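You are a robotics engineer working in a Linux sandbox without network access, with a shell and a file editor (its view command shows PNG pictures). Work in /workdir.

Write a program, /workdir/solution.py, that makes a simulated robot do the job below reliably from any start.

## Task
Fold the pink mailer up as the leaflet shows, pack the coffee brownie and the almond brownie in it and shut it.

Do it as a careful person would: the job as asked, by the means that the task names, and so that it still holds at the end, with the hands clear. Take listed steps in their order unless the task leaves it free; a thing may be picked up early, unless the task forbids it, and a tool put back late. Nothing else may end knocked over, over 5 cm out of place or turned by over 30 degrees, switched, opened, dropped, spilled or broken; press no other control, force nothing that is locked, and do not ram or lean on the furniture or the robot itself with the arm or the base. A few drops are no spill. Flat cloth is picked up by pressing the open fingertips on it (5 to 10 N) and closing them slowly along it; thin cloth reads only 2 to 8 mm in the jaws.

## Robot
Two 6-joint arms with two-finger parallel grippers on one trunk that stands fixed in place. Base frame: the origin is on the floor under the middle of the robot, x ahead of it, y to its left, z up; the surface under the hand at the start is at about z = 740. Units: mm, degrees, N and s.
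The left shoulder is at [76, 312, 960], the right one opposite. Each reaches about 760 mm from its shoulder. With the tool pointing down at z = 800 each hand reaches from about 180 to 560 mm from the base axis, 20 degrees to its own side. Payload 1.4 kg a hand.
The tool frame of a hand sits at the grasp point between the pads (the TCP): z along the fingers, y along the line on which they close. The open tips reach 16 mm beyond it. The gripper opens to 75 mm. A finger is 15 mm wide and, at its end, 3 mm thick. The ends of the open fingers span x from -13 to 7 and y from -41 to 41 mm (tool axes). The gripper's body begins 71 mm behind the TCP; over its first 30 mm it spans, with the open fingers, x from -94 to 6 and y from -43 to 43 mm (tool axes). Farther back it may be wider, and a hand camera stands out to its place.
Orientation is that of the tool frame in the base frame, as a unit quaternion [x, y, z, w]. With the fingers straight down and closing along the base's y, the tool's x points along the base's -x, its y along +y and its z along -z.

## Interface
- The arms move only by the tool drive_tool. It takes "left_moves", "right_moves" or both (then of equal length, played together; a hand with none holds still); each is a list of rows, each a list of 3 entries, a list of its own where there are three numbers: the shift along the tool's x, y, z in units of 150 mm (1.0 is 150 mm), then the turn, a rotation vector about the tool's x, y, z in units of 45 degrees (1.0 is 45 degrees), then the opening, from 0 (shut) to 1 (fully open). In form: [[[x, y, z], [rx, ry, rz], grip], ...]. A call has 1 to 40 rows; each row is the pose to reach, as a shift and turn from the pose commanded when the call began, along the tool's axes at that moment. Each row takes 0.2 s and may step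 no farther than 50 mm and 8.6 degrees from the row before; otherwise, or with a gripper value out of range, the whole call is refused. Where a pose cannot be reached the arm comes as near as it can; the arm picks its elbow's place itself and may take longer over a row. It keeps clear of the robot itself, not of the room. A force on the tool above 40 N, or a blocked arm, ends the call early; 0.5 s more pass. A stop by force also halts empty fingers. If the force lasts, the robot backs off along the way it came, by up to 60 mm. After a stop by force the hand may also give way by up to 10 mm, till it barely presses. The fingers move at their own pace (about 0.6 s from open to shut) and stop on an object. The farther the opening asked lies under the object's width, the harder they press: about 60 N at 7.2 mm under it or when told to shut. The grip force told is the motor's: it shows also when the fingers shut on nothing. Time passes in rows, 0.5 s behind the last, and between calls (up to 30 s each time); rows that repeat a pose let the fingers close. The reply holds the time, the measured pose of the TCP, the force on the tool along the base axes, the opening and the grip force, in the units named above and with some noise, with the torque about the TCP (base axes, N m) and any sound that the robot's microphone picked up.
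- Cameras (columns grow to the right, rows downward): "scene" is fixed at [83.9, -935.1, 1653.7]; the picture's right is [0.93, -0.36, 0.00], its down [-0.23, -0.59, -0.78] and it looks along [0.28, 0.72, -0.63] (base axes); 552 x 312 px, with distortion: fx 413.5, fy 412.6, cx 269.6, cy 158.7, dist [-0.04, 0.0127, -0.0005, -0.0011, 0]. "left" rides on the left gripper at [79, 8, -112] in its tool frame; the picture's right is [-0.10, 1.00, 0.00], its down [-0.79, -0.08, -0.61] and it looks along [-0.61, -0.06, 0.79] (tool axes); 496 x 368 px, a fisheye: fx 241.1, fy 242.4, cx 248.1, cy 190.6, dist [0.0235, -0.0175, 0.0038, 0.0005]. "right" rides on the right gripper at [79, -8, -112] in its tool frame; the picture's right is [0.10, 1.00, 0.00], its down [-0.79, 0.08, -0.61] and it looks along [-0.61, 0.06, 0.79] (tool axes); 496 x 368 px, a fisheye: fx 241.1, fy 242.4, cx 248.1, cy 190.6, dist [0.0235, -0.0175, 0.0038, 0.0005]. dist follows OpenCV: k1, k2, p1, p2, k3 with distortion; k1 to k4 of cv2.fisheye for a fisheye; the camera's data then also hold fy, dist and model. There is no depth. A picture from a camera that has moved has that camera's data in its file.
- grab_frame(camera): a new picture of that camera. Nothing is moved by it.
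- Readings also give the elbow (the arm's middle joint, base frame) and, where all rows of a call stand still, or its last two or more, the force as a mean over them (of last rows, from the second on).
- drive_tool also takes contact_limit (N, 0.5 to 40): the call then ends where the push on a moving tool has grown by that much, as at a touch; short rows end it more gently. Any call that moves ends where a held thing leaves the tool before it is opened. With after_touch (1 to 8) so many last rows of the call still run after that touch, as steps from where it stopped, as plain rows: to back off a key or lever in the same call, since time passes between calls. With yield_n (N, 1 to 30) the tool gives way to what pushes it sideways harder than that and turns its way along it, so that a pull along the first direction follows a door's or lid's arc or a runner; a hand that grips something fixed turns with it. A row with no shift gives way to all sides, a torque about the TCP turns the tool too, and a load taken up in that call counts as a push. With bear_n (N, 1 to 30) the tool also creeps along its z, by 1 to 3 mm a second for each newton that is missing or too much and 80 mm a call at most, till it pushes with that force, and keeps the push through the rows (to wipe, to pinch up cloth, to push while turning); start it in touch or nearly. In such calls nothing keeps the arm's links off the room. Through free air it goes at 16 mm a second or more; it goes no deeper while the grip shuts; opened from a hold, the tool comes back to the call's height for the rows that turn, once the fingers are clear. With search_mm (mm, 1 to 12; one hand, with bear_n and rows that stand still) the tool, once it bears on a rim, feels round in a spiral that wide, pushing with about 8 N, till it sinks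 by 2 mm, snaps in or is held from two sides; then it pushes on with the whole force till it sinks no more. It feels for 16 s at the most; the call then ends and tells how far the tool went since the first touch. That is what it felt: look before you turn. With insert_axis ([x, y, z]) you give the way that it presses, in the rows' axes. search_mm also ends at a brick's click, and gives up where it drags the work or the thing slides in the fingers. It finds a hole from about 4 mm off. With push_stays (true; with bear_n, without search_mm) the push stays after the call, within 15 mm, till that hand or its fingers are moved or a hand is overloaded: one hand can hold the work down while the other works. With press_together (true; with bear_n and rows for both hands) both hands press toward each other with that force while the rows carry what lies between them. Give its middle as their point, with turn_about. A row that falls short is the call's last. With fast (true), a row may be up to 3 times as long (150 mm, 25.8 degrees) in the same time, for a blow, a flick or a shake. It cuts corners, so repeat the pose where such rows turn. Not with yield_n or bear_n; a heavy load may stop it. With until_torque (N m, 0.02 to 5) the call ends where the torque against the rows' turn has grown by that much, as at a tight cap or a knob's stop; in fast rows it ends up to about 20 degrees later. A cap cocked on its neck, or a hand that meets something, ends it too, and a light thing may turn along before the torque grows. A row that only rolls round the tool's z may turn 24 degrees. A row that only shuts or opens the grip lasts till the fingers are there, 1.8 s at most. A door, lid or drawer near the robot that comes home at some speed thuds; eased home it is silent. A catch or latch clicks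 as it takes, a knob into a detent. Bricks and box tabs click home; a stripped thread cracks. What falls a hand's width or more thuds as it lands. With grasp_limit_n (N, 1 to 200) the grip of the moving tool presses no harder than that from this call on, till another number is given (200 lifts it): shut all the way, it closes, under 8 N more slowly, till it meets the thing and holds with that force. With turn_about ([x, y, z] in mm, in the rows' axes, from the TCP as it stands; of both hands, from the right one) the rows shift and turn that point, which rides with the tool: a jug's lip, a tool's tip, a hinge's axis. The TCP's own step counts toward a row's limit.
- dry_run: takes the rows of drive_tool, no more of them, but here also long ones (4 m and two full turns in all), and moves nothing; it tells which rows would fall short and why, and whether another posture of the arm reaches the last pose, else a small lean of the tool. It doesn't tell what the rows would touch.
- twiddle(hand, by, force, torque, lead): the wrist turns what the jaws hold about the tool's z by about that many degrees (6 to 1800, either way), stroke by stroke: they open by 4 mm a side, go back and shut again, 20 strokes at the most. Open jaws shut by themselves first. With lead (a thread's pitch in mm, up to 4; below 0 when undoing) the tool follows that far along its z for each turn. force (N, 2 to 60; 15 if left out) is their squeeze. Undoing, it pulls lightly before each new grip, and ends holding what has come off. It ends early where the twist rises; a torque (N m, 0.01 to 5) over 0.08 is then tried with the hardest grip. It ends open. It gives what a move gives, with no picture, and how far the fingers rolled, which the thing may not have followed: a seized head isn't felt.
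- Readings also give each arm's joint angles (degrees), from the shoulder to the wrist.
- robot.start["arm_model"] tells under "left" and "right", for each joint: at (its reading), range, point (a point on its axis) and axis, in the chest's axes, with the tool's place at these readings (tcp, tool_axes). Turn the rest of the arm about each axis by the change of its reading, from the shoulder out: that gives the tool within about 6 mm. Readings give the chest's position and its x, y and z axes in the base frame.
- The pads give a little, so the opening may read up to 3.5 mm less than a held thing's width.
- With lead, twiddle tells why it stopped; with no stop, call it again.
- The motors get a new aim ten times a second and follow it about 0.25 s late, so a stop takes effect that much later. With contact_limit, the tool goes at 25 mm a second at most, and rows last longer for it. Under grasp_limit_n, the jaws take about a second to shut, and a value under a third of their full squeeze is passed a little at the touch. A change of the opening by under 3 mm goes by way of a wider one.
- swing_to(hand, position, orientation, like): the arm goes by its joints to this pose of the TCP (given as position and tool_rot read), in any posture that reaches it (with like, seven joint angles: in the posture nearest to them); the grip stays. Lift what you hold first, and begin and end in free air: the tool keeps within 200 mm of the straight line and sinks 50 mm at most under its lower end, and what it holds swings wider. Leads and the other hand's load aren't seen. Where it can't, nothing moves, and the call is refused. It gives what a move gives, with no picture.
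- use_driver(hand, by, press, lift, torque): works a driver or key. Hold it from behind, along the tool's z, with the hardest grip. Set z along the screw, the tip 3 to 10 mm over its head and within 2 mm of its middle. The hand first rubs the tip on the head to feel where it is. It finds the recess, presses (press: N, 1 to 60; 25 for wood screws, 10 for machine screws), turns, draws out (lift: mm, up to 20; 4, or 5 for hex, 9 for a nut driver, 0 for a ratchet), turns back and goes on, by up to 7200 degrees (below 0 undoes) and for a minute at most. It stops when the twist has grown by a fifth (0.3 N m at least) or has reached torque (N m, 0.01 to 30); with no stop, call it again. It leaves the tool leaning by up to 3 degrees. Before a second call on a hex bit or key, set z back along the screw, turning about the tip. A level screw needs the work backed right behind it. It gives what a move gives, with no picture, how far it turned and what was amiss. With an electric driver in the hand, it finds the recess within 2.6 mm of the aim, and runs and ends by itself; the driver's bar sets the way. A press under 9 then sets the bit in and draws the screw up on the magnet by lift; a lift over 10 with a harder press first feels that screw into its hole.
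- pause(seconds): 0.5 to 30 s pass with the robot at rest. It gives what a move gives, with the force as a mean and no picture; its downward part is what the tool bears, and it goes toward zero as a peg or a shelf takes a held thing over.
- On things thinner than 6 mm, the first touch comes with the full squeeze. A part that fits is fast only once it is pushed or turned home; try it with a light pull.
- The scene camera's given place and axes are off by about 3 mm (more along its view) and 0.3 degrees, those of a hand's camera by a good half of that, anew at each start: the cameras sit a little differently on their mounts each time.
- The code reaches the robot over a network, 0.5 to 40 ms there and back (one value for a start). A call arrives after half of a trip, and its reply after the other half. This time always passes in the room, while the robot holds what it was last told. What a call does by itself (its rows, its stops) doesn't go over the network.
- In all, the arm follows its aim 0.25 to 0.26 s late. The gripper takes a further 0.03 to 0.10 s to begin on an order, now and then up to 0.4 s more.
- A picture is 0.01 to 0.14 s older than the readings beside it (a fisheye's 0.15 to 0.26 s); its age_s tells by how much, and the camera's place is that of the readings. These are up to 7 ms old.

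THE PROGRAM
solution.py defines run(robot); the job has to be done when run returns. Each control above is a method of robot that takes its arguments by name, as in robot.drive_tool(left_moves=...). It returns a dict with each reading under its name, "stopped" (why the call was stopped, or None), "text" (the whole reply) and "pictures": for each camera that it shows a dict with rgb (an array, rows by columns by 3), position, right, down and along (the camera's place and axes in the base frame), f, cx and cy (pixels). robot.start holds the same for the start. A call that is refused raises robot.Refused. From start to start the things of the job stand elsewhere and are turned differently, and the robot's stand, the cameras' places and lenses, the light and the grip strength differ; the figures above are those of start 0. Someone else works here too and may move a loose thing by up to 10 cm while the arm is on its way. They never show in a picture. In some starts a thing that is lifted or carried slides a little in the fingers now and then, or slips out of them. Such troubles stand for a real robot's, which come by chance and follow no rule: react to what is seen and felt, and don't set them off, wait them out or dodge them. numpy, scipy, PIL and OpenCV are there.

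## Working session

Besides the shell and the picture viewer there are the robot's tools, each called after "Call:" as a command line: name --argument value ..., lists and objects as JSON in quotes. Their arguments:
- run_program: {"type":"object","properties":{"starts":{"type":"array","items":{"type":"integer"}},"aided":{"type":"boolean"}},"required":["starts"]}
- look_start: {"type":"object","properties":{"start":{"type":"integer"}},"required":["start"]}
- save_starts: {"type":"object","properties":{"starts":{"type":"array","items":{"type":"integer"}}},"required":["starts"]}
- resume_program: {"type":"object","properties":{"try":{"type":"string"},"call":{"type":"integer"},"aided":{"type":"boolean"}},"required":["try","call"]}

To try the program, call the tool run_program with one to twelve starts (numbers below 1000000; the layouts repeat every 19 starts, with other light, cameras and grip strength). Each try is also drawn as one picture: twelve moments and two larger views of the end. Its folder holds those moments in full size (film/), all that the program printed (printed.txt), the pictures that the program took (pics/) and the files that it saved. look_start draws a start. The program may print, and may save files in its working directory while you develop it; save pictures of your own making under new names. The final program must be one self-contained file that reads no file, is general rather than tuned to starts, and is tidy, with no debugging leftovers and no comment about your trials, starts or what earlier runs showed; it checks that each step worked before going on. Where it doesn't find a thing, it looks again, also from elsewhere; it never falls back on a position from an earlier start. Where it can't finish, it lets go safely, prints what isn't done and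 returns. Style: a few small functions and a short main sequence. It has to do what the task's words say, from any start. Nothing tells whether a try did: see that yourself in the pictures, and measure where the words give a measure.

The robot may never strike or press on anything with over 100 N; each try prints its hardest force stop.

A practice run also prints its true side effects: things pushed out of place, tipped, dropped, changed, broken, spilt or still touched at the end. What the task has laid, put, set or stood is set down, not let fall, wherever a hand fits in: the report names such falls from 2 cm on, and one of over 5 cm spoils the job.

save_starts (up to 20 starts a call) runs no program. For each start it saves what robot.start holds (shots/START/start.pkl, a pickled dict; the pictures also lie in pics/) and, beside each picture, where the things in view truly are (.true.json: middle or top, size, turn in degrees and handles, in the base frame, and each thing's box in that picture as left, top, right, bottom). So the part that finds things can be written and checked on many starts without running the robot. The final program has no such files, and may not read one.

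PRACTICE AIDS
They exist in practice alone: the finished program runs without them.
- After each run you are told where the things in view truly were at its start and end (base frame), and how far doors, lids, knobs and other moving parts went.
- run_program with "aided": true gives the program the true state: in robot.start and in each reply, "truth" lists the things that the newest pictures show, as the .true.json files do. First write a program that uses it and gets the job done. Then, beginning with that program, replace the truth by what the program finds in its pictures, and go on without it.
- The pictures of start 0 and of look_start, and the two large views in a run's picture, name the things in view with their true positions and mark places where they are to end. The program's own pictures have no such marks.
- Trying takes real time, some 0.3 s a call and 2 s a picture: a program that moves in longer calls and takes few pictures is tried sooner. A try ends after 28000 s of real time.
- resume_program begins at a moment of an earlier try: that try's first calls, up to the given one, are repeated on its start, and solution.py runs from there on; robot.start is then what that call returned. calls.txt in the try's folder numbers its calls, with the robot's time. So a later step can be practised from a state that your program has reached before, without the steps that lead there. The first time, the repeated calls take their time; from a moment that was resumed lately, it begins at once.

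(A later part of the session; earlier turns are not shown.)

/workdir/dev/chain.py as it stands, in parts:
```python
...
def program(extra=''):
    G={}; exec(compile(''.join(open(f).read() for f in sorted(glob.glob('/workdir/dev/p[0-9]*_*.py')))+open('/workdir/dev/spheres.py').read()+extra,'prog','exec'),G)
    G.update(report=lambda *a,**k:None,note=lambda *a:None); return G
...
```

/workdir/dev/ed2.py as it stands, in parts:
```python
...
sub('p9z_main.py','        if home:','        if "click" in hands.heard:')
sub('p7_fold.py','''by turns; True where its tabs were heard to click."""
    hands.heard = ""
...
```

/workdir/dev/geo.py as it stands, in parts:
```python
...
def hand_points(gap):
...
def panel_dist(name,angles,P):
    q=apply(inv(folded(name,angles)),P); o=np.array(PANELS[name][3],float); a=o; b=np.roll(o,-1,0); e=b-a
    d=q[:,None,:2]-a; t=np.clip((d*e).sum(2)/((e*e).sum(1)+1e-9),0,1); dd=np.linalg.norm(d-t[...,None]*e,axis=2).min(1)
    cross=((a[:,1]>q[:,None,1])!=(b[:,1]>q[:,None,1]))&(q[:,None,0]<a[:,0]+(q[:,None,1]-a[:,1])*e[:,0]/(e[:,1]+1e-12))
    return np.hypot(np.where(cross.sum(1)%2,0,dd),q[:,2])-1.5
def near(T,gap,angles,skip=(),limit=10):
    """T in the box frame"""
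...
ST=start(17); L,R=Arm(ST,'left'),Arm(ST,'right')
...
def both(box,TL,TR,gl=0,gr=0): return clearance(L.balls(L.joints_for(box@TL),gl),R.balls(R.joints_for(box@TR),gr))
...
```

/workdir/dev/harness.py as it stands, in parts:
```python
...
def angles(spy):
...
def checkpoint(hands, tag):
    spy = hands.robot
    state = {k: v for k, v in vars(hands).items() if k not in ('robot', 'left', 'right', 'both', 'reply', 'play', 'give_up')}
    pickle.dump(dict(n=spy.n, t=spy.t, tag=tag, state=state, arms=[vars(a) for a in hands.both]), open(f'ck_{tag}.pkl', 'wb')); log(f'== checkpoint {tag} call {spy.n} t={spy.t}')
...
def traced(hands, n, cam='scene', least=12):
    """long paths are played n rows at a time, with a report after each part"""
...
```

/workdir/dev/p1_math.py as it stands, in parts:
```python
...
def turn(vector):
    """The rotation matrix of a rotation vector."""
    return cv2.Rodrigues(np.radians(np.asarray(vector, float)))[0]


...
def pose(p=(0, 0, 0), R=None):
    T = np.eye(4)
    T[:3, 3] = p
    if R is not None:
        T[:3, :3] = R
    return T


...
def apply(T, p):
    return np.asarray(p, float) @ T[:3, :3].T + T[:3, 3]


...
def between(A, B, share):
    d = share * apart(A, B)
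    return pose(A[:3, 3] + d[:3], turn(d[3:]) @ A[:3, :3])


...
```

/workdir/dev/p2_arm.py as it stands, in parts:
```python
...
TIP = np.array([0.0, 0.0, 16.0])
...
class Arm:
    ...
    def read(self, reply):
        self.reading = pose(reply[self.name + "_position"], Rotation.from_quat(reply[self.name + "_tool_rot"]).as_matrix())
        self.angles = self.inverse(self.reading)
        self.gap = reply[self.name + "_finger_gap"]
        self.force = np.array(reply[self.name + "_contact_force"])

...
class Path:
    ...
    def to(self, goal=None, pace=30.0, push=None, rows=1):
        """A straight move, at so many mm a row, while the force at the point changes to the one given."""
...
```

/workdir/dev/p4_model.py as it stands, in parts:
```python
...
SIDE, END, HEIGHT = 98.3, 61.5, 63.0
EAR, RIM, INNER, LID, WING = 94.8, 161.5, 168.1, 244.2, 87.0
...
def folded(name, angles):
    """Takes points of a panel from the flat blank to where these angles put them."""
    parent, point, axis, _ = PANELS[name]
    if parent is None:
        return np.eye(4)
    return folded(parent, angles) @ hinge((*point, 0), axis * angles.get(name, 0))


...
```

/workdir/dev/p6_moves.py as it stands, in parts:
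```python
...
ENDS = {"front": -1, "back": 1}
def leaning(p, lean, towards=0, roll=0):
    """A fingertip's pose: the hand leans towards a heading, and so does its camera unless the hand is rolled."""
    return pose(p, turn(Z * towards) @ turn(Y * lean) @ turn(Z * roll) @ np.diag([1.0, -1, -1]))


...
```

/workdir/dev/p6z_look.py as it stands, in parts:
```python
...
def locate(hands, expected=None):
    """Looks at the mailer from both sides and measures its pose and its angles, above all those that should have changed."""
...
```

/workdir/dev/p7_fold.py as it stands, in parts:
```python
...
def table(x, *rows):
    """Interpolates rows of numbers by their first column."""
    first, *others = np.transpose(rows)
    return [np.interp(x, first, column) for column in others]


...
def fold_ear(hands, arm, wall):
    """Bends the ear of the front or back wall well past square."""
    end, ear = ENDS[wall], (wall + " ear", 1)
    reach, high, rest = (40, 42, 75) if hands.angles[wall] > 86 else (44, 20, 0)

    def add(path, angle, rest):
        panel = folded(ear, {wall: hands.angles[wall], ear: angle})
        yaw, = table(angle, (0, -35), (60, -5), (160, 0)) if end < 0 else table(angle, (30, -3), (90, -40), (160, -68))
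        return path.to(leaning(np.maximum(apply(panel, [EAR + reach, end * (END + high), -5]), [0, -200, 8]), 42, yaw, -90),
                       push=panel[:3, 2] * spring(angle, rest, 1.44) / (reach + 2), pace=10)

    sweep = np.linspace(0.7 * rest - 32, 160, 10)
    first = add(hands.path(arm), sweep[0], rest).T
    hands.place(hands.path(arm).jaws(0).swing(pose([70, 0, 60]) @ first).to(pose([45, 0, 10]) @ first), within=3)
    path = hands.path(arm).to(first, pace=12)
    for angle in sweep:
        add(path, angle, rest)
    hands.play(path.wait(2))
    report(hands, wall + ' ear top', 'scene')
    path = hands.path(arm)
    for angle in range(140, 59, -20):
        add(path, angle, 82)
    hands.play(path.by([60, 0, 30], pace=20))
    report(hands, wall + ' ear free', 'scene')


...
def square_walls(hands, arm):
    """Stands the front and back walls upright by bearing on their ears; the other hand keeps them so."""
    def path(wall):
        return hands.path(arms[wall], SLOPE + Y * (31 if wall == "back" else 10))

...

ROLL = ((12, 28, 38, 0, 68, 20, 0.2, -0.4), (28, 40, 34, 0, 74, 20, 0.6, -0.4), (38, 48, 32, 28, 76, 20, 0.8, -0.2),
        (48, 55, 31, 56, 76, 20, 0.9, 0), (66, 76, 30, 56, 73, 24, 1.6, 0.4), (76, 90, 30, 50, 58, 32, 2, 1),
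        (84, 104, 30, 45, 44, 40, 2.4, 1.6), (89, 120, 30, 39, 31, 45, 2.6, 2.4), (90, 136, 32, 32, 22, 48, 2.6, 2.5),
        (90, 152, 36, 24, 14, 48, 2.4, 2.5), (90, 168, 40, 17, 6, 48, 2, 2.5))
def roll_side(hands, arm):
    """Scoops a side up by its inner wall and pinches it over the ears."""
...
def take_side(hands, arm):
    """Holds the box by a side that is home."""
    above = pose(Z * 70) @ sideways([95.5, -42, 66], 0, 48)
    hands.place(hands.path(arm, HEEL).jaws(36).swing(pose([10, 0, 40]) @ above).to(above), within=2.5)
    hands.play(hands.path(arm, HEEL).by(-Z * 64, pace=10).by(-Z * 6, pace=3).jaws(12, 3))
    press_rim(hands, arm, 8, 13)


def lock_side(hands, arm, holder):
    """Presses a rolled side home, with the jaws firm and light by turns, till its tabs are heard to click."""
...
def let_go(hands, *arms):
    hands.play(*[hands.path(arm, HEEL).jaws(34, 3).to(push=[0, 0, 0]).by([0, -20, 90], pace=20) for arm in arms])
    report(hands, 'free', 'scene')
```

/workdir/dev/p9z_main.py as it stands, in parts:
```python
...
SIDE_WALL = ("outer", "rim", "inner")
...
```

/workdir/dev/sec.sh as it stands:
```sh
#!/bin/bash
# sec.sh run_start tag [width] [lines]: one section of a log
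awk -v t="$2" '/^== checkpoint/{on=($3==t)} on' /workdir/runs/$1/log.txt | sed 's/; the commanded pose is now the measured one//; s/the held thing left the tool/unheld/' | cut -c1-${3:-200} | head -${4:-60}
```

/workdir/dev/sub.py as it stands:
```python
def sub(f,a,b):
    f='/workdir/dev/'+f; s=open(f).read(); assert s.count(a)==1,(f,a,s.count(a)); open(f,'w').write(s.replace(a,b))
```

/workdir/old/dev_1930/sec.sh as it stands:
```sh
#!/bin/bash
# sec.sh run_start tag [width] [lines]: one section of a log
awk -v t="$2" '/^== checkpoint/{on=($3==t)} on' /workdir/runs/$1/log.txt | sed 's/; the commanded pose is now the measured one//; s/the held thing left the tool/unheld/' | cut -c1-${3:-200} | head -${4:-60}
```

```bash
cd /workdir/dev; echo "=== 3"; ./sec.sh 049_start3 clear_table 220 30; ./sec.sh 049_start3 calibrate 220 30 | tail -5; echo "=== 5"; ./sec.sh 049_start5 shut_lid 260 40;  echo "=== 0"; ./sec.sh 049_start0 shut_lid 260 40
```

```text
=== 3
== checkpoint clear_table call 79 t=151.6
#83 almond true (248,-312,750,-37,0) err [-1. -4.  0.] mark 0.39
#86 almond true (248,-312,750,-37,0) err [ 0. -3.  0.] mark 0.4
#89 gripped:  | r tip(363,37,9) off(-1,0,0) F(0,0,0) g40
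#90 lifted: box=332,41,-109,0 alm=248,-312,750,-37 cof=382,380,750,-10 | r tip(362,37,24) off(-2,2,0) F(0,0,1) g40
#92 down:  | r tip(439,216,10) off(-3,2,3) F(1,-1,-3) g40
#96 almond true (401,-451,750,-8,0) err [-1.  -3.  -0.5] mark 0.39
#99 coffee true (382,381,750,-10,0) err [1.  2.  1.5] mark 0.19
#103 coffee true (382,381,750,-10,0) err [24. -4.  0.] mark 0.11
#107 coffee true (382,381,750,-10,0) not found mark 0.08
#111 coffee true (382,381,750,-10,0) err [1. 1. 0.] mark 0.2
#115 coffee true (382,381,750,-10,0) err [26. -8. -9.] mark 0.11
#118 coffee true (382,381,750,-10,0) not found mark 0.09
#121 coffee true (382,381,750,-10,0) err [1. 1. 0.] mark 0.2
#124 coffee true (382,381,750,-10,0) err [29. -8. -9.] mark 0.11
#128 coffee true (382,381,750,-10,0) not found mark 0.09
#131 coffee true (382,381,750,-10,0) err [1. 1. 0.] mark 0.2
#135 coffee true (382,381,750,-10,0) err [23. -4.  0.] mark 0.11
#139 coffee true (382,381,750,-10,0) not found mark 0.08
#143 coffee true (382,381,750,-10,0) err [1. 1. 0.] mark 0.2
#147 coffee true (382,381,750,-10,0) err [29. -8. -9.] mark 0.11
#150 coffee true (382,381,750,-10,0) not found mark 0.09
#153 coffee true (382,381,750,-10,0) err [1. 1. 0.] mark 0.2
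#156 coffee true (382,381,750,-10,0) err [29.  -7.  -7.5] mark 0.11
#159 coffee true (382,381,750,-10,0) not found mark 0.09
FAILED NotDone('the coffee brownie could not be moved out of the way') @ clear_away:1235<clear_table:1379<steps:1591
wall 478 sim 263.2
#5 coffee true (382,381,750,-10,0) err [-2.  2.  0.] mark 0.2
   . 490/516; l 0; 399/423; l 2; 483/510; l 3; 366/388; l 4; 436/459; l 7; 269/309; l 10; 394/429; l 12; 319/344; l 14; 390/426; l 20; 581/605; r 6; 400/428; r 7; 485/514; r 8; 132/198; 448/482; r 17; 313/342; r 24; 440/
#79 fit 0.97 0.1s true(332,41,-109) err(0.4,-4.1,-0.0) 
#79 almond true (248,-312,750,-37,0) err [-4.  14.  -1.5] mark 0.2
#79 coffee true (382,381,750,-10,0) err [2. 1. 0.] mark 0.2
=== 5
== checkpoint shut_lid call 632 t=1249.2
#637 fit 0.97 0.2s true(459,-28,-108) err(0.7,0.3,-0.0) Lid=-3[3] Rbe=90 Ro=90 Rr=86 Ri=93 Lfe=90 Lo=90 Lr=80[90] Li=99[90]
  #638 t=1257.2 ['left hand out of reach, approached as far as the arm can: row 7 (row 7: joint 4 at its end (1 is at the shoulder); short by 8.0 mm and 1.0 degrees)'] @ fold_wings:3<shut_lid:2<steps:3
#644 gripped: alm=490,-46,752,-107 cof=440,-14,752,72 | l tip(-107,67,112) off(0,9,-15) F(-1,-3,4) g2 | r tip(104,70,129) off(-3,4,0) F(1,-1,1) g2
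#645 lowered:  | l tip(-95,-4,86) off(-10,-7,-13) F(1,4,-1) g2 | r tip(80,1,102) off(-6,-2,3) F(1,2,-1) g2
#646 left the wing:  | r tip(219,-71,132) off(-1,4,3) F(2,-2,2) g30
#648 on tuck:  | l tip(-94,-6,86) off(-9,-9,-13) F(1,7,-2) g2
#649 left the wing:  | l tip(-222,-65,129) off(-4,10,0) F(0,-3,2) g30
#654 propped:  | l tip(-89,-44,61) off(-3,-5,-2) F(1,1,-8) g0
#663 tuck folded [ 0.  -0.4 -1.7]:  | r tip(12,6,121) off(2,16,4) F(0,0,-1) g40
#665 unpropped:  | l tip(-169,-41,91) off(-1,-2,-5) F(0,0,1) g0 | r tip(7,1,121) off(-3,11,5) F(0,-2,-1) g37
#666 pressed:  | r tip(0,-4,98) off(-9,50,31) F(-2,-6,-16) g70
#667 lid free:  | r tip(9,-43,122) off(-1,11,-4) F(0,-2,2) g70
#673 fit 0.46 0.5s true(398,-126,-93) err(-23.7,-42.0,5.7) B=86[90] Lid=-14[12] Tk=93[56] Rbe=90 Rw=50[90] Ro=90 Rr=94[84] Ri=86[96] Lbe=90 Lw=51[92] Lr=95[90] Li=84[90]
   SUPERVISED
=== 0
== checkpoint shut_lid call 491 t=1001.2
#497 fit 0.97 0.2s true(443,-11,-93) err(0.0,-0.2,0.4) Rfe=90 Rbe=90 Ro=90 Rr=89 Ri=90 Lfe=90 Lo=90 Lr=89 Li=90
#501 gripped: alm=472,-22,752,87 cof=424,-8,752,87 | l tip(-106,70,134) off(1,4,4) F(0,0,-1) g2 | r tip(106,71,132) off(-3,4,3) F(1,-1,0) g2
#502 lowered:  | l tip(-86,3,103) off(0,0,4) F(0,2,-2) g2 | r tip(86,2,100) off(0,-1,1) F(0,2,-2) g2
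#503 left the wing:  | r tip(224,-64,134) off(4,11,5) F(-1,-1,0) g30
#505 on tuck: 
#506 left the wing:  | l tip(-222,-64,135) off(-3,11,6) F(0,-2,0) g30
#512 propped:  | l tip(-88,-47,60) off(-2,-7,-4) F(1,2,-8) g0
#521 tuck folded [0.  0.4 0.6]:  | l tip(-87,-45,60) off(-1,-5,-4) F(0,1,-8) g0 | r tip(11,4,126) off(1,13,10) F(-1,4,-3) g38
#523 unpropped:  | l tip(-172,-34,96) off(-3,6,1) F(1,-1,0) g0 | r tip(9,-1,125) off(-1,8,8) F(0,0,-3) g37
#524 pressed:  | l tip(-172,-39,97) off(-4,1,2) F(2,0,-1) g0 | r tip(8,-43,68) off(-2,9,1) F(0,-1,-7) g70
#525 lid free:  | r tip(5,-48,135) off(-5,5,10) F(0,0,-3) g70
#531 fit 0.94 0.4s true(455,-9,-87) err(-0.1,-1.8,0.2) Rfe=90 Rbe=90 Rw=89 Ro=90 Rr=89 Ri=91 Lfe=90 Lbe=90 Lw=89 Lo=90 Lr=89 Li=90
```

```bash
cd /workdir/dev; echo "=== 6"; ./sec.sh 049_start6 raise_sides 190 48 | tail -43; echo "=== 13"; ./sec.sh 049_start13 raise_sides 190 42 | tail -37
```

```text
=== 6
#361 back ear free:  | r tip(179,34,71) off(0,4,0) F(0,-1,0) g0
  #365 STOPPED stopped in row 32 (right hand): unheld @ roll_side:9<raise_side:9<raise_sides:1
  #365 t=740.6 ['the left forearm leant on something, up to 7 N'] @ roll_side:9<raise_side:9<raise_sides:1
#366 rolled:  | r tip(84,24,35) off(-6,0,10) F(-4,7,-12) g18
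#368 rim 7 14 0:  | r tip(87,-47,80) off(-9,-5,14) F(-1,10,-29) g17
#369 rim 10.2 25 -2:  | r tip(87,-49,75) off(-8,-7,9) F(0,8,-36) g17
  #370 STOPPED stopped in row 14 (right hand): the force on the tool passed its limit at 40 N (the readings are from after th @ lock_side:7<raise_side:10<raise_sides:1
#377 fit 0.88 1.5s true(423,43,-92) err(-42.4,74.6,11.1) F=62[25] B=51[138] Rfe=101[88] Rbe=96[73] Ro=49[62] Rr=82[39] Ri=98[46] Lfe=90[94] Lbe=79[84] Lr=0[-5] Li=13
   SUPERVISED
#381 landed: F=62 B=51 Rfe=101 Rbe=96 Ro=49 Rr=82 Ri=98 box=412,36,-92,50 | l tip(-107,62,40) off(-6,-14,-25) F(-1,-1,1) g62 | r tip(99,-75,51) off(13,-11,-18) F(-1,0,-1) g0
#382 squared:  | l tip(-117,-9,20) off(-16,-37,-37) F(2,3,-5) g62 | r tip(105,-40,37) off(19,-11,-21) F(-4,2,-7) g0
#384 pressed:  | l tip(-119,-34,20) off(-18,-30,-36) F(2,2,-10) g48 | r tip(156,-24,115) off(-1,5,7) F(-2,0,-3) g0
#388 back ear top:  | r tip(55,60,60) off(-5,15,17) F(-2,2,-3) g0
#389 back ear free:  | r tip(182,35,76) off(4,5,4) F(-2,0,-2) g0
#395 rolled:  | l tip(-124,-24,20) off(-23,-20,-36) F(4,0,-10) g48 | r tip(39,91,146) off(-52,66,122) F(-12,27,-55) g28
#397 rim 7 14 0:  | l tip(-127,-28,19) off(-26,-24,-37) F(5,2,-11) g48 | r tip(121,-36,57) off(25,6,-9) F(-6,-6,-10) g8
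  #398 t=823.4 ['heard: click, click'] @ press_rim:3<lock_side:6<raise_side:10
#398 rim 10.2 25 -2:  | r tip(123,-38,54) off(28,4,-12) F(-6,-6,-20) g10
#400 rim 7 14 -3:  | l tip(-148,2,126) off(1,6,7) F(0,-1,-2) g48 | r tip(120,-38,55) off(25,4,-11) F(-5,-6,-8) g6
#401 free:  | r tip(93,-56,157) off(-2,6,2) F(1,-3,1) g34
#407 fit 0.57 0.7s true(548,50,-120) err(0.2,-7.2,1.1) F=53[88] B=41[4] Rfe=109[90] Rbe=100[90] Ro=69[90] Rr=71[90] Ri=109[90] Lfe=90 Lo=8[0] Lr=-2[74] Li=13
   SUPERVISED
#411 rim 8 13 0: F=53 B=41 Rfe=109 Rbe=100 Ro=69 Rr=71 Ri=109 Lo=8 Lr=-2 box=536,43,-120,37 | r tip(90,-39,71) off(-6,3,5) F(1,0,-14) g8
#414 back ear top:  | l tip(-102,35,33) off(-39,-8,-8) F(7,7,-2) g0 | r tip(103,-12,73) off(7,30,7) F(-2,-8,-13) g9
  #415 STOPPED stopped in row 11 (right hand): unheld @ fold_ear:22<raise_side:8<raise_sides:2
#416 back ear free:  | l tip(-120,-55,70) off(2,10,13) F(0,-1,-2) g0 | r tip(98,-17,70) off(3,25,4) F(0,-7,-12) g8
  #425 STOPPED stopped in row 22 (left hand): the force on the tool passed its limit at 40 N (the readings are from after the @ roll_side:9<raise_side:9<raise_sides:2
#432 fit 0.99 0.8s true(578,42,-135) err(1.1,1.1,0.6) F=52[88] B=45 Rfe=97[109] Rbe=96[100] Ro=69 Rr=73 Ri=109 Lfe=91 Lo=9
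#438 rim 8 13 0: B=45 Rfe=97 Rbe=96 Rr=73 box=567,35,-135,0 | r tip(83,-37,72) off(-12,5,6) F(3,-1,-13) g17
  #439 STOPPED stopped in row 14 (left hand): the force on the tool passed its limit at 40 N (the readings are from after the @ fold_ear:13<raise_side:8<raise_sides:2
  #440 t=927.7 ['left hand out of reach, approached as far as the arm can: row 8 (row 8: joint 4 at its end (1 is at the shoulder); short by 15.0 mm and 1.0 degrees)'] @ withdraw:4<raise_sid
#448 fit 0.99 0.7s true(597,57,-141) err(-0.2,0.4,0.7) F=54[88] B=42 Rfe=100[109] Rbe=95[100] Rw=1 Ro=69 Rr=71 Ri=110 Lfe=81[90] Lo=10
#455 rim 8 13 0: B=42 Rfe=100 Rr=71 Lfe=81 Lo=10 box=586,50,-141,0 | r tip(87,-36,58) off(-12,6,-7) F(4,-2,-10) g8
  #460 t=965.1 ['left hand out of reach, approached as far as the arm can: row 13 (row 13: the arm would meet the other arm; short by 3.0 mm and 0.0 degrees)'] @ fold_ear:17<raise_side:8<rai
  #462 t=966.6 ["left hand out of reach, approached as far as the arm can: row 1 (row 1: the arm can't take that pose from this posture; short by 8.0 mm and 3.0 degrees)"] @ fold_ear:17<rais
#462 back ear top:  | l tip(-25,-104,13) off(6,-116,-28) F(-1,39,-12) g0 | r tip(91,-33,57) off(-8,9,-8) F(3,-2,-10) g8
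  #464 t=968.1 ["left hand out of reach, approached as far as the arm can: row 1 (row 1: the arm can't take that pose from this posture; short by 7.0 mm and 3.0 degrees)"] @ fold_ear:22<rais
#464 back ear free:  | l tip(-24,-101,14) off(2,19,-16) F(-1,-5,5) g0
  #475 STOPPED stopped in row 33 (left hand): the force on the tool passed its limit at 40 N (the readings are from after the @ roll_side:9<raise_side:9<raise_sides:2
#483 fit 0.92 0.9s true(577,49,-146) err(19.7,-5.5,6.6) F=63[88] B=41[36] Lid=-1[10] Rfe=100[109] Rbe=96[100] Rw=1[13] Ro=29[69] Rr=57[71] Ri=77[109] Lfe=81[90] Lo=10[30]
   SUPERVISED
FAILED NotDone('the left side wall did not click home') @ raise_side:1439<raise_sides:1444<steps:1591
wall 1583 sim 1007.2
=== 13
#392 back ear free:  | r tip(180,35,72) off(2,5,1) F(0,-1,0) g0
  #397 STOPPED stopped in row 5 (right hand): the force on the tool passed its limit at 40 N (the readings are from after the @ roll_side:9<raise_side:9<raise_sides:1
#404 fit 0.97 1.2s true(434,-4,-89) err(1.1,3.0,0.7) Rfe=88[85] Rbe=92[85] Ro=1[67] Rr=1[60] Ri=20[60] Lfe=88[85] Lbe=72[86] Li=15[20]
   SUPERVISED
#410 landed: Rbe=92 Ri=20 Lbe=72 box=436,-1,-89,0 | l tip(-105,58,66) off(-1,2,0) F(0,-1,-6) g62 | r tip(94,-51,66) off(-2,1,0) F(2,-1,-5) g0
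#411 squared:  | l tip(-107,25,58) off(-3,-4,1) F(2,0,-13) g62 | r tip(96,-35,59) off(2,-6,2) F(-3,4,-14) g0
#413 pressed:  | l tip(-107,-9,57) off(-3,-6,-1) F(2,2,-22) g48 | r tip(170,-27,107) off(5,2,2) F(-3,1,-2) g0
#415 back ear top:  | r tip(57,51,47) off(-1,7,5) F(1,0,2) g0
#416 back ear free:  | r tip(184,33,74) off(6,3,3) F(-3,1,-2) g0
  #421 STOPPED stopped in row 31 (right hand): unheld @ roll_side:9<raise_side:9<raise_sides:1
#422 rolled:  | r tip(85,32,33) off(-5,9,9) F(-1,-2,-2) g16
#424 rim 7 14 0:  | r tip(90,-43,69) off(-6,0,3) F(1,2,-16) g9
#425 rim 10.2 25 -2:  | r tip(89,-47,62) off(-7,-5,-3) F(3,0,-23) g11
#427 rim 7 14 -3:  | l tip(-151,-1,125) off(1,2,3) F(0,0,-1) g48 | r tip(88,-43,70) off(-8,-1,4) F(2,2,-16) g9
#428 rim 10.2 27 -3:  | r tip(88,-47,60) off(-7,-5,-5) F(4,-1,-22) g11
#429 rim 7 14 -6:  | r tip(85,-42,68) off(-11,0,2) F(3,0,-13) g10
  #430 t=898.1 ['heard: click, click'] @ press_rim:3<lock_side:13<raise_side:10
#430 rim 10.2 28 -6:  | r tip(85,-46,59) off(-10,-4,-7) F(5,-3,-21) g12
  #431 STOPPED stopped in row 5 (right hand): unheld @ press_rim:3<lock_side:10<raise_side:10
#432 rim 7 14 -3:  | l tip(-152,-1,128) off(0,2,6) F(1,0,-2) g48 | r tip(88,-41,68) off(-7,2,3) F(2,-1,-14) g9
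#433 free:  | r tip(88,-64,154) off(-8,-2,-1) F(3,0,2) g34
#439 fit 0.97 0.3s true(434,-10,-89) err(-1.4,-2.1,0.0) Lid=-1[-6] Rfe=90 Rbe=90 Ro=90 Rr=82[90] Ri=97[90] Lfe=89 Lbe=74 Li=14
#445 rim 8 13 0: Rfe=90 Rbe=90 Ro=90 Rr=82 Ri=97 Lbe=74 box=436,-6,-89,0 | r tip(92,-41,68) off(-4,0,2) F(1,1,-14) g10
#447 back ear top:  | l tip(-56,64,65) off(3,19,22) F(3,4,-5) g0
#448 back ear free:  | l tip(-177,35,78) off(0,5,6) F(1,0,-2) g0
#454 rolled:  | l tip(-79,16,21) off(10,-8,-4) F(0,1,-2) g17 | r tip(95,-42,68) off(-1,0,2) F(0,1,-15) g9
#456 rim 7 14 0:  | l tip(-96,-42,66) off(0,0,0) F(0,0,-14) g7
#457 rim 7 14 -3:  | l tip(-95,-42,64) off(0,0,-2) F(0,-1,-12) g7
#458 rim 10.2 27 -3:  | l tip(-98,-45,61) off(-2,-3,-5) F(0,-1,-24) g10
#459 rim 7 14 -6:  | l tip(-95,-42,64) off(1,0,-2) F(-1,-1,-12) g8
#460 rim 10.2 28 -6:  | l tip(-98,-46,59) off(-3,-4,-7) F(0,-1,-24) g10
#461 rim 7 14 -3:  | l tip(-95,-46,64) off(-1,-3,-2) F(0,1,-14) g8
#462 rim 10.2 29.5 -3:  | l tip(-99,-48,61) off(-3,-6,-5) F(0,1,-29) g10
#463 rim 7 14 -6:  | l tip(-97,-44,64) off(0,-4,-2) F(0,1,-14) g7
#464 rim 10.2 30 -6:  | l tip(-100,-49,58) off(-4,-7,-8) F(0,0,-27) g10
#465 rim 7 14 0:  | l tip(-96,-46,64) off(-1,-3,-1) F(0,1,-15) g8
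#466 rim 10.2 28 0:  | l tip(-100,-49,61) off(-4,-7,-5) F(1,2,-28) g10
```

```bash
cd /workdir/dev; cat > t5.py <<'EOF'
from geo import *
from chain import program
P=program(); table=P['table']; leaning=P['leaning']
RA=P['Arm'](ST,'right')
def room(T,x=435): return RA.room(pose([x,0,741.5],turn(Z*-90))@T)
def wing_gap(T,g,slant):
    A={'back':92,'lid':slant-92}; Pn,N=hand_points(g); Q=apply(T,Pn); d=np.minimum(panel_dist(('wing',1),A,Q),panel_dist('lid',A,Q)); k=d.argmin()
    return d[k]
def roll(pitches,v=24):
    K=[]
    for (outer,bend,reach,gap,lean,pitch,inward,down),pitch in zip(P['ROLL'],pitches):
        A={("outer",1):outer,("rim",1):bend/2,("inner",1):bend/2}
        touch=apply(folded(("inner",1),A),[INNER+reach,v,-2])
        K.append((P['sideways'](touch,lean,pitch)@pose(-Y*gap/2)@pose(-P['PAD']),gap,A))
    S=[(between(T0,T1,s),g0+(g1-g0)*s) for (T0,g0,_),(T1,g1,_) in zip(K,K[1:]) for s in(0,.5)]
    print(pitches)
    for slant in(90,98,104): print(' wing',slant,[round(wing_gap(T,g,slant)) for T,g in S[6:]])
    print(' room',[round(min(room(T,x) for x in(425,445))) for T,_,_ in K]); print(' cam z',[round(apply(T,[80,0,-118])[2]) for T,_,_ in K], 'trunk',round(min(apply(T,[80,0,-118])[1] for T,_,_ in K)+435-160))
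roll([r[5] for r in P['ROLL']])
roll([20,24,28,33,39,44,47,48,48,48,48])
roll([24,28,33,38,44,48,50,50,49,48,48])
def ear_key(angle,Y0,wall=88,reach=40,high=42):
    panel=folded(('back ear',1),{'back':wall,('back ear',1):angle}); yaw,lean=table(angle,*Y0)
    return leaning(apply(panel,[EAR+reach,END+high,-5]),lean,yaw,-90)@pose(-TIP)
for Y0 in(((30,-3,42),(90,-40,42),(160,-68,42)),((30,-15,54),(90,-45,54),(160,-72,52)),((30,-25,54),(90,-52,54),(160,-75,50)),((30,-25,60),(90,-50,60),(160,-72,56))):
    print(Y0); S=[ear_key(a,Y0) for a in(20,40,60,80,100,130,160)]
    for slant in(88,98,104): print(' wing',slant,[round(wing_gap(T,0,slant)) for T in S])
    print(' room',[round(min(room(T,x) for x in(425,445))) for T in S],[near(T,0,{'back':90,'front':90,('front ear',1):90,('front ear',-1):90,('back ear',-1):85},skip=[('back ear',1),('wing',1),'lid'],limit=15) for T in S])
EOF
python3 t5.py
```

```text
[20, 20, 20, 20, 24, 32, 40, 45, 48, 48, 48]
 wing 90 [30, 20, 11, 11, 4, 2, 5, 9, 14, 18, 21, 21, 21, 21]
 wing 98 [25, 16, 6, 3, -1, -1, -1, 0, 0, 3, 7, 7, 8, 8]
 wing 104 [22, 12, 2, -1, -1, -1, -1, -1, -1, -1, -1, -1, -1, -1]
 room [18, 15, 14, 16, 26, 37, 33, 34, 35, 38, 41]
 cam z [76, 92, 87, 81, 83, 92, 86, 75, 65, 59, 53] trunk 145
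[20, 24, 28, 33, 39, 44, 47, 48, 48, 48, 48]
 wing 90 [31, 28, 26, 27, 23, 18, 19, 20, 21, 21, 21, 21, 21, 21]
 wing 98 [27, 23, 19, 19, 13, 7, 7, 6, 6, 6, 7, 7, 8, 8]
 wing 104 [24, 19, 14, 12, 7, 0, -1, -1, -1, -1, -1, -1, -1, -1]
 room [18, 17, 21, 9, 2, 16, 28, 32, 35, 38, 41]
 cam z [76, 90, 82, 73, 73, 76, 72, 68, 65, 59, 53] trunk 145
[24, 28, 33, 38, 44, 48, 50, 50, 49, 48, 48]
 wing 90 [32, 29, 29, 30, 29, 25, 25, 25, 25, 24, 23, 22, 21, 21]
 wing 98 [27, 24, 23, 24, 19, 13, 13, 11, 10, 9, 8, 8, 8, 8]
 wing 104 [24, 20, 18, 17, 11, 4, 4, 2, -1, -1, -1, -1, -1, -1]
 room [20, 20, 12, 0, -5, 10, 23, 31, 34, 38, 41]
 cam z [72, 87, 79, 70, 69, 70, 66, 64, 62, 59, 53] trunk 144
((30, -3, 42), (90, -40, 42), (160, -68, 42))
 wing 88 [17, 14, 14, 15, 15, 12, 8]
 wing 98 [16, 13, 11, 10, 8, 3, 0]
 wing 104 [16, 12, 8, 6, 3, -1, -1]
 room [42, 45, 49, 51, 44, 35, 22] [{}, {}, {}, {}, {'front earR': 'finger14'}, {'front earR': 'finger14'}, {'back': 'finger10'}]
((30, -15, 54), (90, -45, 54), (160, -72, 52))
 wing 88 [33, 33, 33, 33, 32, 27, 16]
 wing 98 [31, 30, 29, 29, 28, 23, 16]
 wing 104 [29, 28, 27, 26, 24, 19, 13]
 room [34, 37, 43, 39, 33, 30, 19] [{}, {}, {}, {}, {'front earR': 'finger11'}, {'front earR': 'finger3'}, {'front': 'body7', 'back': 'finger11', 'front earR': 'body1'}]
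((30, -25, 54), (90, -52, 54), (160, -75, 50))
 wing 88 [35, 35, 35, 35, 35, 28, 17]
 wing 98 [31, 32, 34, 34, 33, 27, 17]
 wing 104 [28, 29, 30, 30, 29, 23, 13]
 room [39, 42, 41, 34, 31, 25, 15] [{}, {}, {}, {}, {'front earR': 'finger9'}, {'front': 'body11', 'front earR': 'finger1'}, {'front': 'body9', 'back': 'finger11', 'front earR': 'body4'}]
((30, -25, 60), (90, -50, 60), (160, -72, 56))
 wing 88 [35, 35, 35, 36, 35, 28, 17]
 wing 98 [35, 35, 34, 35, 34, 28, 17]
 wing 104 [34, 34, 34, 34, 33, 27, 17]
 room [34, 37, 39, 31, 25, 26, 19] [{}, {}, {}, {}, {'front earR': 'finger9'}, {'front': 'body15', 'front earR': 'finger-1'}, {'front': 'body2', 'back': 'finger11', 'front earR': 'body-0'}]
```

```bash
cd /workdir/dev; cat > ed3.py <<'EOF'
from sub import sub
sub('p7_fold.py','''        yaw, = table(angle, (0, -35), (60, -5), (160, 0)) if end < 0 else table(angle, (30, -3), (90, -40), (160, -68))
        return path.to(leaning(np.maximum(apply(panel, [EAR + reach, end * (END + high), -5]), [0, -200, 8]), 42, yaw, -90),
''','''        yaw, lean = table(angle, *[(0, -35, 42), (60, -5, 42), (160, 0, 42)] if end < 0 else
                          [(30, -10, 54), (90, -42, 52), (160, -68, 46)] if rest else [(30, -3, 42), (90, -40, 42), (160, -68, 42)])
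        return path.to(leaning(np.maximum(apply(panel, [EAR + reach, end * (END + high), -5]), [0, -200, 8]), lean, yaw, -90),
''')
EOF
grep -n "def add(path, angle, rest):" -A6 p7_fold.py | sed -n 1,8p; cat sub.py; cat mk.py
```

```text
105:    def add(path, angle, rest):
106-        panel = folded(ear, {wall: hands.angles[wall], ear: angle})
107-        yaw, = table(angle, (0, -35), (60, -5), (160, 0)) if end < 0 else table(angle, (30, -3), (90, -40), (160, -68))
108-        return path.to(leaning(np.maximum(apply(panel, [EAR + reach, end * (END + high), -5]), [0, -200, 8]), 42, yaw, -90),
109-                       push=panel[:3, 2] * spring(angle, rest, 1.44) / (reach + 2), pace=10)
110-
111-    sweep = np.linspace(0.7 * rest - 32, 160, 10)
def sub(f,a,b):
    f='/workdir/dev/'+f; s=open(f).read(); assert s.count(a)==1,(f,a,s.count(a)); open(f,'w').write(s.replace(a,b))
#!/usr/bin/env python3
"""mk.py experiment [run:checkpoint ...]: builds solution.py for a development run"""
import sys,glob,base64,pickle
src=''.join(open(f).read() for f in sorted(glob.glob('/workdir/dev/p[0-9]*_*.py')))+open('/workdir/dev/harness.py').read()+open(f'/workdir/dev/{sys.argv[1]}.py').read()
R=[]
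for a in sys.argv[2:]:
    run,tag=a.split(':'); f=sorted(glob.glob(f'/workdir/runs/{run}*'))[0]+f'/ck_{tag}.pkl'; b=open(f,'rb').read()
    R.append(base64.b64encode(b).decode()); print('resume',f.split('/')[-2],'call',pickle.loads(b)['n'])
src=src.replace('RESUME = []','RESUME = %r'%R)
compile(src,'solution.py','exec'); open('/workdir/solution.py','w').write(src)
```

```bash
cd /workdir/dev; cat > ed3.py <<'EOF'
from sub import sub
sub('p7_fold.py','''    end, ear = ENDS[wall], (wall + " ear", 1)
    reach, high, rest = (40, 42, 75) if hands.angles[wall] > 86 else (44, 20, 0)
''','''    end, ear, upright = ENDS[wall], (wall + " ear", 1), hands.angles[wall] > 86
    reach, high, rest = (40, 42, 75) if upright else (44, 20, 0)
    keys = ([(0, -35, 42), (60, -5, 42), (160, 0, 42)] if wall == "front" else
            [(30, -10, 54), (90, -42, 52), (160, -68, 46)] if upright else [(30, -3, 42), (90, -40, 42), (160, -68, 42)])
''')
sub('p7_fold.py','''        yaw, = table(angle, (0, -35), (60, -5), (160, 0)) if end < 0 else table(angle, (30, -3), (90, -40), (160, -68))
''','''        yaw, lean = table(angle, *keys)
''')
sub('p7_fold.py','''[0, -200, 8]), 42, yaw, -90),''','''[0, -200, 8]), lean, yaw, -90),''')
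sub('p7_fold.py','''ROLL = ((12, 28, 38, 0, 68, 20, 0.2, -0.4), (28, 40, 34, 0, 74, 20, 0.6, -0.4), (38, 48, 32, 28, 76, 20, 0.8, -0.2),
        (48, 55, 31, 56, 76, 20, 0.9, 0), (66, 76, 30, 56, 73, 24, 1.6, 0.4), (76, 90, 30, 50, 58, 32, 2, 1),
        (84, 104, 30, 45, 44, 40, 2.4, 1.6), (89, 120, 30, 39, 31, 45, 2.6, 2.4), (90, 136, 32, 32, 22, 48, 2.6, 2.5),''','''ROLL = ((12, 28, 38, 0, 68, 20, 0.2, -0.4), (28, 40, 34, 0, 74, 24, 0.6, -0.4), (38, 48, 32, 28, 76, 28, 0.8, -0.2),
        (48, 55, 31, 56, 76, 32, 0.9, 0), (66, 76, 30, 56, 72, 37, 1.6, 0.4), (76, 90, 30, 50, 58, 46, 2, 1),
        (84, 104, 30, 45, 44, 50, 2.4, 1.6), (89, 120, 30, 39, 31, 50, 2.6, 2.4), (90, 136, 32, 32, 22, 49, 2.6, 2.5),''')
EOF
python3 ed3.py; cat > e26.py <<'EOF'
PICS=True
def experiment(hands):
    hands.robot.tag='raise_sides'
    arm=hands.right
    for arm in hands.both[::-1]:
        other,second=hands.other(arm),bool(hands.locked); hands.heard=''
        take_side(hands, other) if second else square_walls(hands, arm)
        hands.angles.update(front=88, back=88)
        traced(hands,5); fold_ear(hands, arm, "back"); traced(hands,4); roll_side(hands, arm); traced(hands,0)
        lock_side(hands, arm, None if second else other)
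        let_go(hands, arm, *[other] * second)
        names = [(name, arm.side) for name in (*SIDE_WALL, "front ear", "back ear")]
        hands.angles.update(dict.fromkeys(names, 90)); hands.locked.update(names, ["front"]); locate(hands)
        checkpoint(hands,'side'+arm.name)
EOF
python3 mk.py e26 049_start18:raise_sides 049_start13:raise_sides; python3 - <<'EOF'
import re
s=open('/workdir/dev/t5.py').read()
exec(s.split("roll([r[5]")[0]); roll([r[5] for r in P['ROLL']])
EOF
```

```text
resume 049_start18 call 381
resume 049_start13 call 381
[20, 24, 28, 32, 37, 46, 50, 50, 49, 48, 48]
 wing 90 [31, 27, 24, 27, 26, 23, 25, 25, 25, 24, 23, 22, 21, 21]
 wing 98 [27, 22, 17, 18, 16, 12, 13, 11, 10, 9, 8, 8, 8, 8]
 wing 104 [24, 18, 12, 12, 9, 2, 4, 2, -1, -1, -1, -1, -1, -1]
 room [18, 17, 21, 11, 6, 13, 23, 31, 34, 38, 41]
 cam z [76, 90, 82, 74, 75, 73, 66, 64, 62, 59, 53] trunk 144
```

Call:
resume_program --try "049_start18" --call 381 --aided true

```text
start 18: the program ran to its end; ended at 966 s after 185 calls; force stops 0; side effects: post box right back ear is still touched; post box right side is still touched; post box left roll is still touched; post box left inner is still touched; post box right front ear is still touched; picture: runs/050_start18/film.png
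truly, at the start (base frame, mm): pink mailer middle [282.0, -2.0, 741.0], turned -55.0 degrees; coffee brownie middle [220.0, 457.0, 750.0], turned 1.0 degrees; pink mailer inside top [286.0, 0.0, 743.0], turned -55.0 degrees; almond brownie middle [238.0, -272.0, 750.0], turned -27.0 degrees; pink mailer front wall middle [206.0, -55.0, 741.0], turned to 0.0 degrees (shut 90.0, open 0.0); pink mailer right front ear middle [277.0, -155.0, 741.0], turned to -0.0 degrees (shut 90.0, open 0.0); pink mailer right outer wall middle [357.0, -109.0, 741.0], turned to 0.0 degrees (shut 90.0, open 0.0); pink mailer back wall middle [359.0, 51.0, 741.0], turned to -0.0 degrees (shut 90.0, open 0.0); pink mailer right wall top middle [376.0, -138.0, 741.0], turned to 0.0 degrees (shut 90.0, open 0.0); pink mailer right back ear middle [428.0, -51.0, 741.0], turned to 0.0 degrees (shut 90.0, open 0.0); pink mailer left front ear middle [137.0, 46.0, 741.0], turned to -0.0 degrees (shut 90.0, open 0.0); pink mailer left outer wall middle [208.0, 104.0, 741.0], turned to 0.0 degrees (shut 90.0, open 0.0); pink mailer right inner wall middle [396.0, -166.0, 741.0], turned to 0.0 degrees (shut 90.0, open 0.0); pink mailer left wall top middle [188.0, 133.0, 741.0], turned to 0.0 degrees (shut 90.0, open 0.0); pink mailer left back ear middle [288.0, 150.0, 741.0], turned to 0.0 degrees (shut 90.0, open 0.0); pink mailer lid middle [434.0, 103.0, 741.0], turned to -0.0 degrees (shut 90.0, open 0.0)
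truly, at the end (base frame, mm): pink mailer middle [460.0, 121.0, 741.0], turned -108.0 degrees; coffee brownie middle [425.0, 424.0, 750.0], turned 5.0 degrees; pink mailer inside top [464.0, 120.0, 743.0], turned -108.0 degrees; almond brownie middle [463.0, -463.0, 750.0], turned -3.0 degrees; pink mailer right back ear middle [480.0, 16.0, 781.0], turned to 91.4 degrees (shut 90.0, open 0.0); pink mailer left wall top middle [491.0, 216.0, 808.0], turned to 20.6 degrees (shut 90.0, open 0.0); pink mailer left inner wall middle [481.0, 186.0, 806.0], turned to 81.4 degrees (shut 90.0, open 0.0); pink mailer left back ear middle [539.0, 196.0, 781.0], turned to 88.6 degrees (shut 90.0, open 0.0); pink mailer right outer wall middle [420.0, -1.0, 751.0], turned to 17.5 degrees (shut 90.0, open 0.0); pink mailer left outer wall middle [491.0, 216.0, 773.0], turned to 87.9 degrees (shut 90.0, open 0.0); pink mailer right front ear middle [398.0, 38.0, 771.0], turned to 83.2 degrees (shut 90.0, open 0.0); pink mailer right wall top middle [410.0, -33.0, 761.0], turned to -7.7 degrees (shut 90.0, open 0.0); pink mailer left front ear middle [457.0, 222.0, 771.0], turned to 89.5 degrees (shut 90.0, open 0.0); pink mailer left lid wing middle [608.0, 189.0, 851.0], turned to 1.3 degrees (shut 90.0, open 0.0); pink mailer back wall middle [533.0, 98.0, 769.0], turned to 61.8 degrees (shut 90.0, open 0.0); pink mailer right inner wall middle [400.0, -65.0, 768.0], turned to 1.4 degrees (shut 90.0, open 0.0)
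truly, parts that move: pink mailer front wall turns from 90 (shut) to 0 (open) degrees: 0 at the start, 0 to 141.8 on the way, 90.7 at the end; pink mailer right front ear turns from 90 (shut) to 0 (open) degrees: -0 at the start, -14.1 to 172 on the way, 83.2 at the end; pink mailer right outer wall turns from 90 (shut) to 0 (open) degrees: 0 at the start, -0.3 to 86.3 on the way, 17.5 at the end; pink mailer back wall turns from 90 (shut) to 0 (open) degrees: -0 at the start, -0 to 135.7 on the way, 61.8 at the end; pink mailer right wall top turns from 90 (shut) to 0 (open) degrees: 0 at the start, -22.8 to 10 on the way, -7.7 at the end; pink mailer right back ear turns from 90 (shut) to 0 (open) degrees: 0 at the start, -1.5 to 172 on the way, 91.4 at the end; pink mailer left front ear turns from 90 (shut) to 0 (open) degrees: -0 at the start, -14.1 to 165.4 on the way, 89.5 at the end; pink mailer left outer wall turns from 90 (shut) to 0 (open) degrees: 0 at the start, -0.1 to 90.4 on the way, 87.9 at the end
Bumped('stopped in row 6 (left hand): the arm was blocked; the commanded pose is now the measured one')
```

Call:
resume_program --try "049_start13" --call 381 --aided true

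```text
start 13: the program ran to its end; ended at 1030 s after 201 calls; force stops 1, the hardest at 40 N; side effects: none; picture: runs/051_start13/film.png
truly, at the start (base frame, mm): pink mailer middle [454.0, 100.0, 741.0], turned -154.0 degrees; coffee brownie middle [322.0, 466.0, 750.0], turned 129.0 degrees; pink mailer inside top [456.0, 96.0, 743.0], turned -154.0 degrees; almond brownie middle [392.0, -272.0, 750.0], turned -20.0 degrees; pink mailer front wall middle [413.0, 183.0, 741.0], turned to 0.0 degrees (shut 90.0, open 0.0); pink mailer right inner wall middle [275.0, 12.0, 741.0], turned to 0.0 degrees (shut 90.0, open 0.0); pink mailer right wall top middle [306.0, 27.0, 741.0], turned to 0.0 degrees (shut 90.0, open 0.0); pink mailer right front ear middle [304.0, 128.0, 741.0], turned to -0.0 degrees (shut 90.0, open 0.0); pink mailer right back ear middle [385.0, -37.0, 741.0], turned to 0.0 degrees (shut 90.0, open 0.0); pink mailer right outer wall middle [337.0, 42.0, 741.0], turned to 0.0 degrees (shut 90.0, open 0.0); pink mailer left front ear middle [523.0, 236.0, 741.0], turned to -0.0 degrees (shut 90.0, open 0.0); pink mailer right lid wing middle [437.0, -115.0, 741.0], turned to 0.0 degrees (shut 90.0, open 0.0); pink mailer left outer wall middle [571.0, 157.0, 741.0], turned to 0.0 degrees (shut 90.0, open 0.0); pink mailer back wall middle [495.0, 16.0, 741.0], turned to -0.0 degrees (shut 90.0, open 0.0); pink mailer left wall top middle [602.0, 173.0, 741.0], turned to 0.0 degrees (shut 90.0, open 0.0); pink mailer lid middle [536.0, -66.0, 741.0], turned to -0.0 degrees (shut 90.0, open 0.0)
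truly, at the end (base frame, mm): pink mailer middle [454.0, -50.0, 741.0], turned -86.0 degrees; coffee brownie middle [322.0, 466.0, 750.0], turned 129.0 degrees; pink mailer inside top [458.0, -50.0, 743.0], turned -86.0 degrees; almond brownie middle [389.0, -442.0, 750.0], turned 0.0 degrees; pink mailer tuck flap middle [519.0, -45.0, 952.0], turned to -0.9 degrees (shut 90.0, open 0.0); pink mailer right lid wing middle [526.0, -155.0, 865.0], turned to -1.2 degrees (shut 90.0, open 0.0); pink mailer left lid wing middle [509.0, 65.0, 865.0], turned to 0.0 degrees (shut 90.0, open 0.0); pink mailer right wall top middle [460.0, -145.0, 805.0], turned to 82.7 degrees (shut 90.0, open 0.0); pink mailer left inner wall middle [442.0, 116.0, 787.0], turned to 26.2 degrees (shut 90.0, open 0.0); pink mailer lid middle [517.0, -45.0, 864.0], turned to 0.5 degrees (shut 90.0, open 0.0); pink mailer right inner wall middle [460.0, -141.0, 774.0], turned to 96.6 degrees (shut 90.0, open 0.0); pink mailer right outer wall middle [461.0, -148.0, 773.0], turned to 89.6 degrees (shut 90.0, open 0.0); pink mailer left wall top middle [442.0, 112.0, 753.0], turned to 52.2 degrees (shut 90.0, open 0.0); pink mailer left front ear middle [413.0, 43.0, 772.0], turned to 89.1 degrees (shut 90.0, open 0.0); pink mailer left back ear middle [484.0, 60.0, 772.0], turned to 61.8 degrees (shut 90.0, open 0.0); pink mailer front wall middle [392.0, -54.0, 773.0], turned to 89.4 degrees (shut 90.0, open 0.0)
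truly, parts that move: pink mailer front wall turns from 90 (shut) to 0 (open) degrees: 0 at the start, 0 to 141.6 on the way, 89.4 at the end; pink mailer right inner wall turns from 90 (shut) to 0 (open) degrees: 0 at the start, 0 to 127 on the way, 96.6 at the end; pink mailer right wall top turns from 90 (shut) to 0 (open) degrees: 0 at the start, -2.1 to 84.4 on the way, 82.7 at the end; pink mailer right front ear turns from 90 (shut) to 0 (open) degrees: -0 at the start, -13.8 to 169.5 on the way, 89.5 at the end; pink mailer right back ear turns from 90 (shut) to 0 (open) degrees: 0 at the start, 0 to 172 on the way, 89.5 at the end; pink mailer right outer wall turns from 90 (shut) to 0 (open) degrees: 0 at the start, -0.2 to 90.5 on the way, 89.6 at the end; pink mailer left front ear turns from 90 (shut) to 0 (open) degrees: -0 at the start, -13.8 to 170.7 on the way, 89.1 at the end; pink mailer right lid wing turns from 90 (shut) to 0 (open) degrees: 0 at the start, -1.5 to 1.4 on the way, -1.2 at the end
```

```bash
ls /workdir/runs | tail -3
```

```text
049_start9
050_start18
051_start13
```

```bash
cd /workdir/runs; cut -c1-210 050_start18/log.txt | sed 's/; the commanded pose is now the measured one//' | head -36; tail -1 050_start18/log.txt
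```

```text
#386 landed: F=67 B=49 Rfe=92 Rbe=80 Lfe=87 Lbe=82 box=439,0,-89,0 alm=464,-464,750,-3 cof=424,460,750,7 | l tip(-100,78,63) off(-3,3,-3) F(0,-1,-5) g62 | r tip(96,-56,68) off(-1,3,0) F(1,-1,-5) g0
#388 squared: F=92 B=92 Lid=-3 Rfe=90 Lbe=75 | l tip(-103,30,61) off(-6,3,3) F(3,-1,-14) g62 | r tip(98,-28,59) off(3,1,2) F(-2,2,-13) g0
#391 pressed: Lid=-1 | l tip(-102,-3,59) off(-6,0,2) F(3,1,-22) g48 | r tip(167,-27,107) off(2,2,1) F(-1,0,-1) g0
#397 row 5: Ri=15 | r tip(135,52,41) off(-1,-2,-1) F(0,0,0) g0
#399 row 10:  | r tip(127,28,39) off(1,-7,-3) F(-1,1,0) g0
#401 row 15:  | r tip(111,21,39) off(1,-5,-3) F(-1,1,0) g0
#403 row 20: Rbe=120 | r tip(80,20,43) off(-5,-4,1) F(0,1,0) g0
#405 row 25: Rbe=166 | r tip(59,46,50) off(-5,5,8) F(0,2,-1) g0
#407 row 30: Rbe=172 box=440,0,-89,0 | r tip(56,51,51) off(-4,5,8) F(-1,2,-1) g0
#408 back ear top: 
#410 row 5: Rbe=121 | r tip(84,28,47) off(0,4,4) F(-1,0,0) g0
#412 row 10: Rbe=104 | r tip(111,31,48) off(2,5,5) F(-1,0,-1) g0
#414 row 15:  | r tip(165,37,66) off(3,7,3) F(-1,-1,0) g0
#416 row 20:  | r tip(181,36,73) off(4,6,2) F(-1,-1,-1) g0
#417 back ear free: 
#427 row 4: Ro=3 Rr=2 Ri=21 | r tip(211,17,13) off(2,-7,-4) F(-2,2,0) g0
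#429 row 8: Ro=23 Rr=7 Ri=32 | r tip(183,15,50) off(2,-9,-7) F(-3,3,1) g0
#431 row 12: Rbe=97 Ro=47 Rr=10 Ri=38 Lfe=89 Lbe=82 box=444,2,-86,0 | r tip(154,19,58) off(11,-5,0) F(-9,5,-2) g56
#433 row 16: Rbe=94 Ro=83 Rr=-10 Ri=-22 Lbe=88 Lo=4 box=448,7,-84,4 | l tip(-106,-4,59) off(-10,0,2) F(5,1,-23) g47 | r tip(115,27,57) off(11,3,0) F(-8,3,-3) g50
#435 row 20: Lo=9 box=448,8,-83,9 | l tip(-110,-4,59) off(-14,0,2) F(7,2,-24) g47 | r tip(110,31,53) off(22,7,1) F(-13,7,-9) g44
#437 row 24: Ro=86 Rr=-22 Lo=11 box=448,9,-84,11 | l tip(-112,-4,58) off(-15,0,1) F(7,2,-24) g47 | r tip(109,30,43) off(26,7,-1) F(-12,6,-10) g38
#439 row 28: Ro=84 Ri=-10 Lo=14 box=449,12,-83,14 | r tip(116,37,36) off(32,12,3) F(-9,2,-7) g23
  #440 t=796.9 ['the left forearm leant on something, up to 7 N'] @ roll_side:9
#441 row 32: Rr=-19 Ri=-14 box=447,14,-84,15 | l tip(-114,-3,57) off(-18,1,0) F(8,2,-24) g48 | r tip(120,29,22) off(31,5,-4) F(-7,-1,-3) g17
#442 rolled: 
  #443 t=798.8 ['the right forearm leant on something, up to 11 N'] @ lock_side:2
  #444 t=801.1 ['the right forearm leant on something, up to 6 N'] @ press_rim:3<lock_side:3
#445 rim 7 14 0: Rr=-21 box=446,15,-85,14 | r tip(121,-46,57) off(26,-4,-9) F(-7,0,-14) g8
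  #446 t=803.8 ['the right forearm leant on something, up to 8 N'] @ press_rim:3<lock_side:6
#447 rim 10.2 25 -2: box=447,16,-85,14 | r tip(124,-49,52) off(29,-7,-14) F(-7,-1,-23) g11
  #448 t=808.0 ['the right forearm leant on something, up to 8 N'] @ lock_side:7
#450 rim 7 14 -3: F=76 B=69 Lid=1 Ro=55 Rr=-7 Ri=2 Lfe=86 Lbe=82 box=438,112,-88,0 | l tip(-146,-4,121) off(-1,0,1) F(1,0,0) g48 | r tip(116,-47,56) off(20,-5,-10) F(-5,-1,-12) g7
#452 rim 10.2 27 -3: Ro=53 box=439,115,-89,0 | r tip(119,-50,53) off(24,-8,-13) F(-5,0,-25) g10
#454 rim 7 14 -6: Ro=51 box=440,120,-89,0 | r tip(115,-47,56) off(20,-5,-10) F(-4,-2,-11) g7
#456 rim 10.2 28 -6: Ro=49 box=440,123,-90,0 | r tip(118,-50,52) off(22,-8,-14) F(-5,-1,-24) g10
#458 rim 7 14 -3: Ro=46 | r tip(116,-47,56) off(22,-4,-9) F(-5,-1,-13) g6
wall 470 sim 965.9
```

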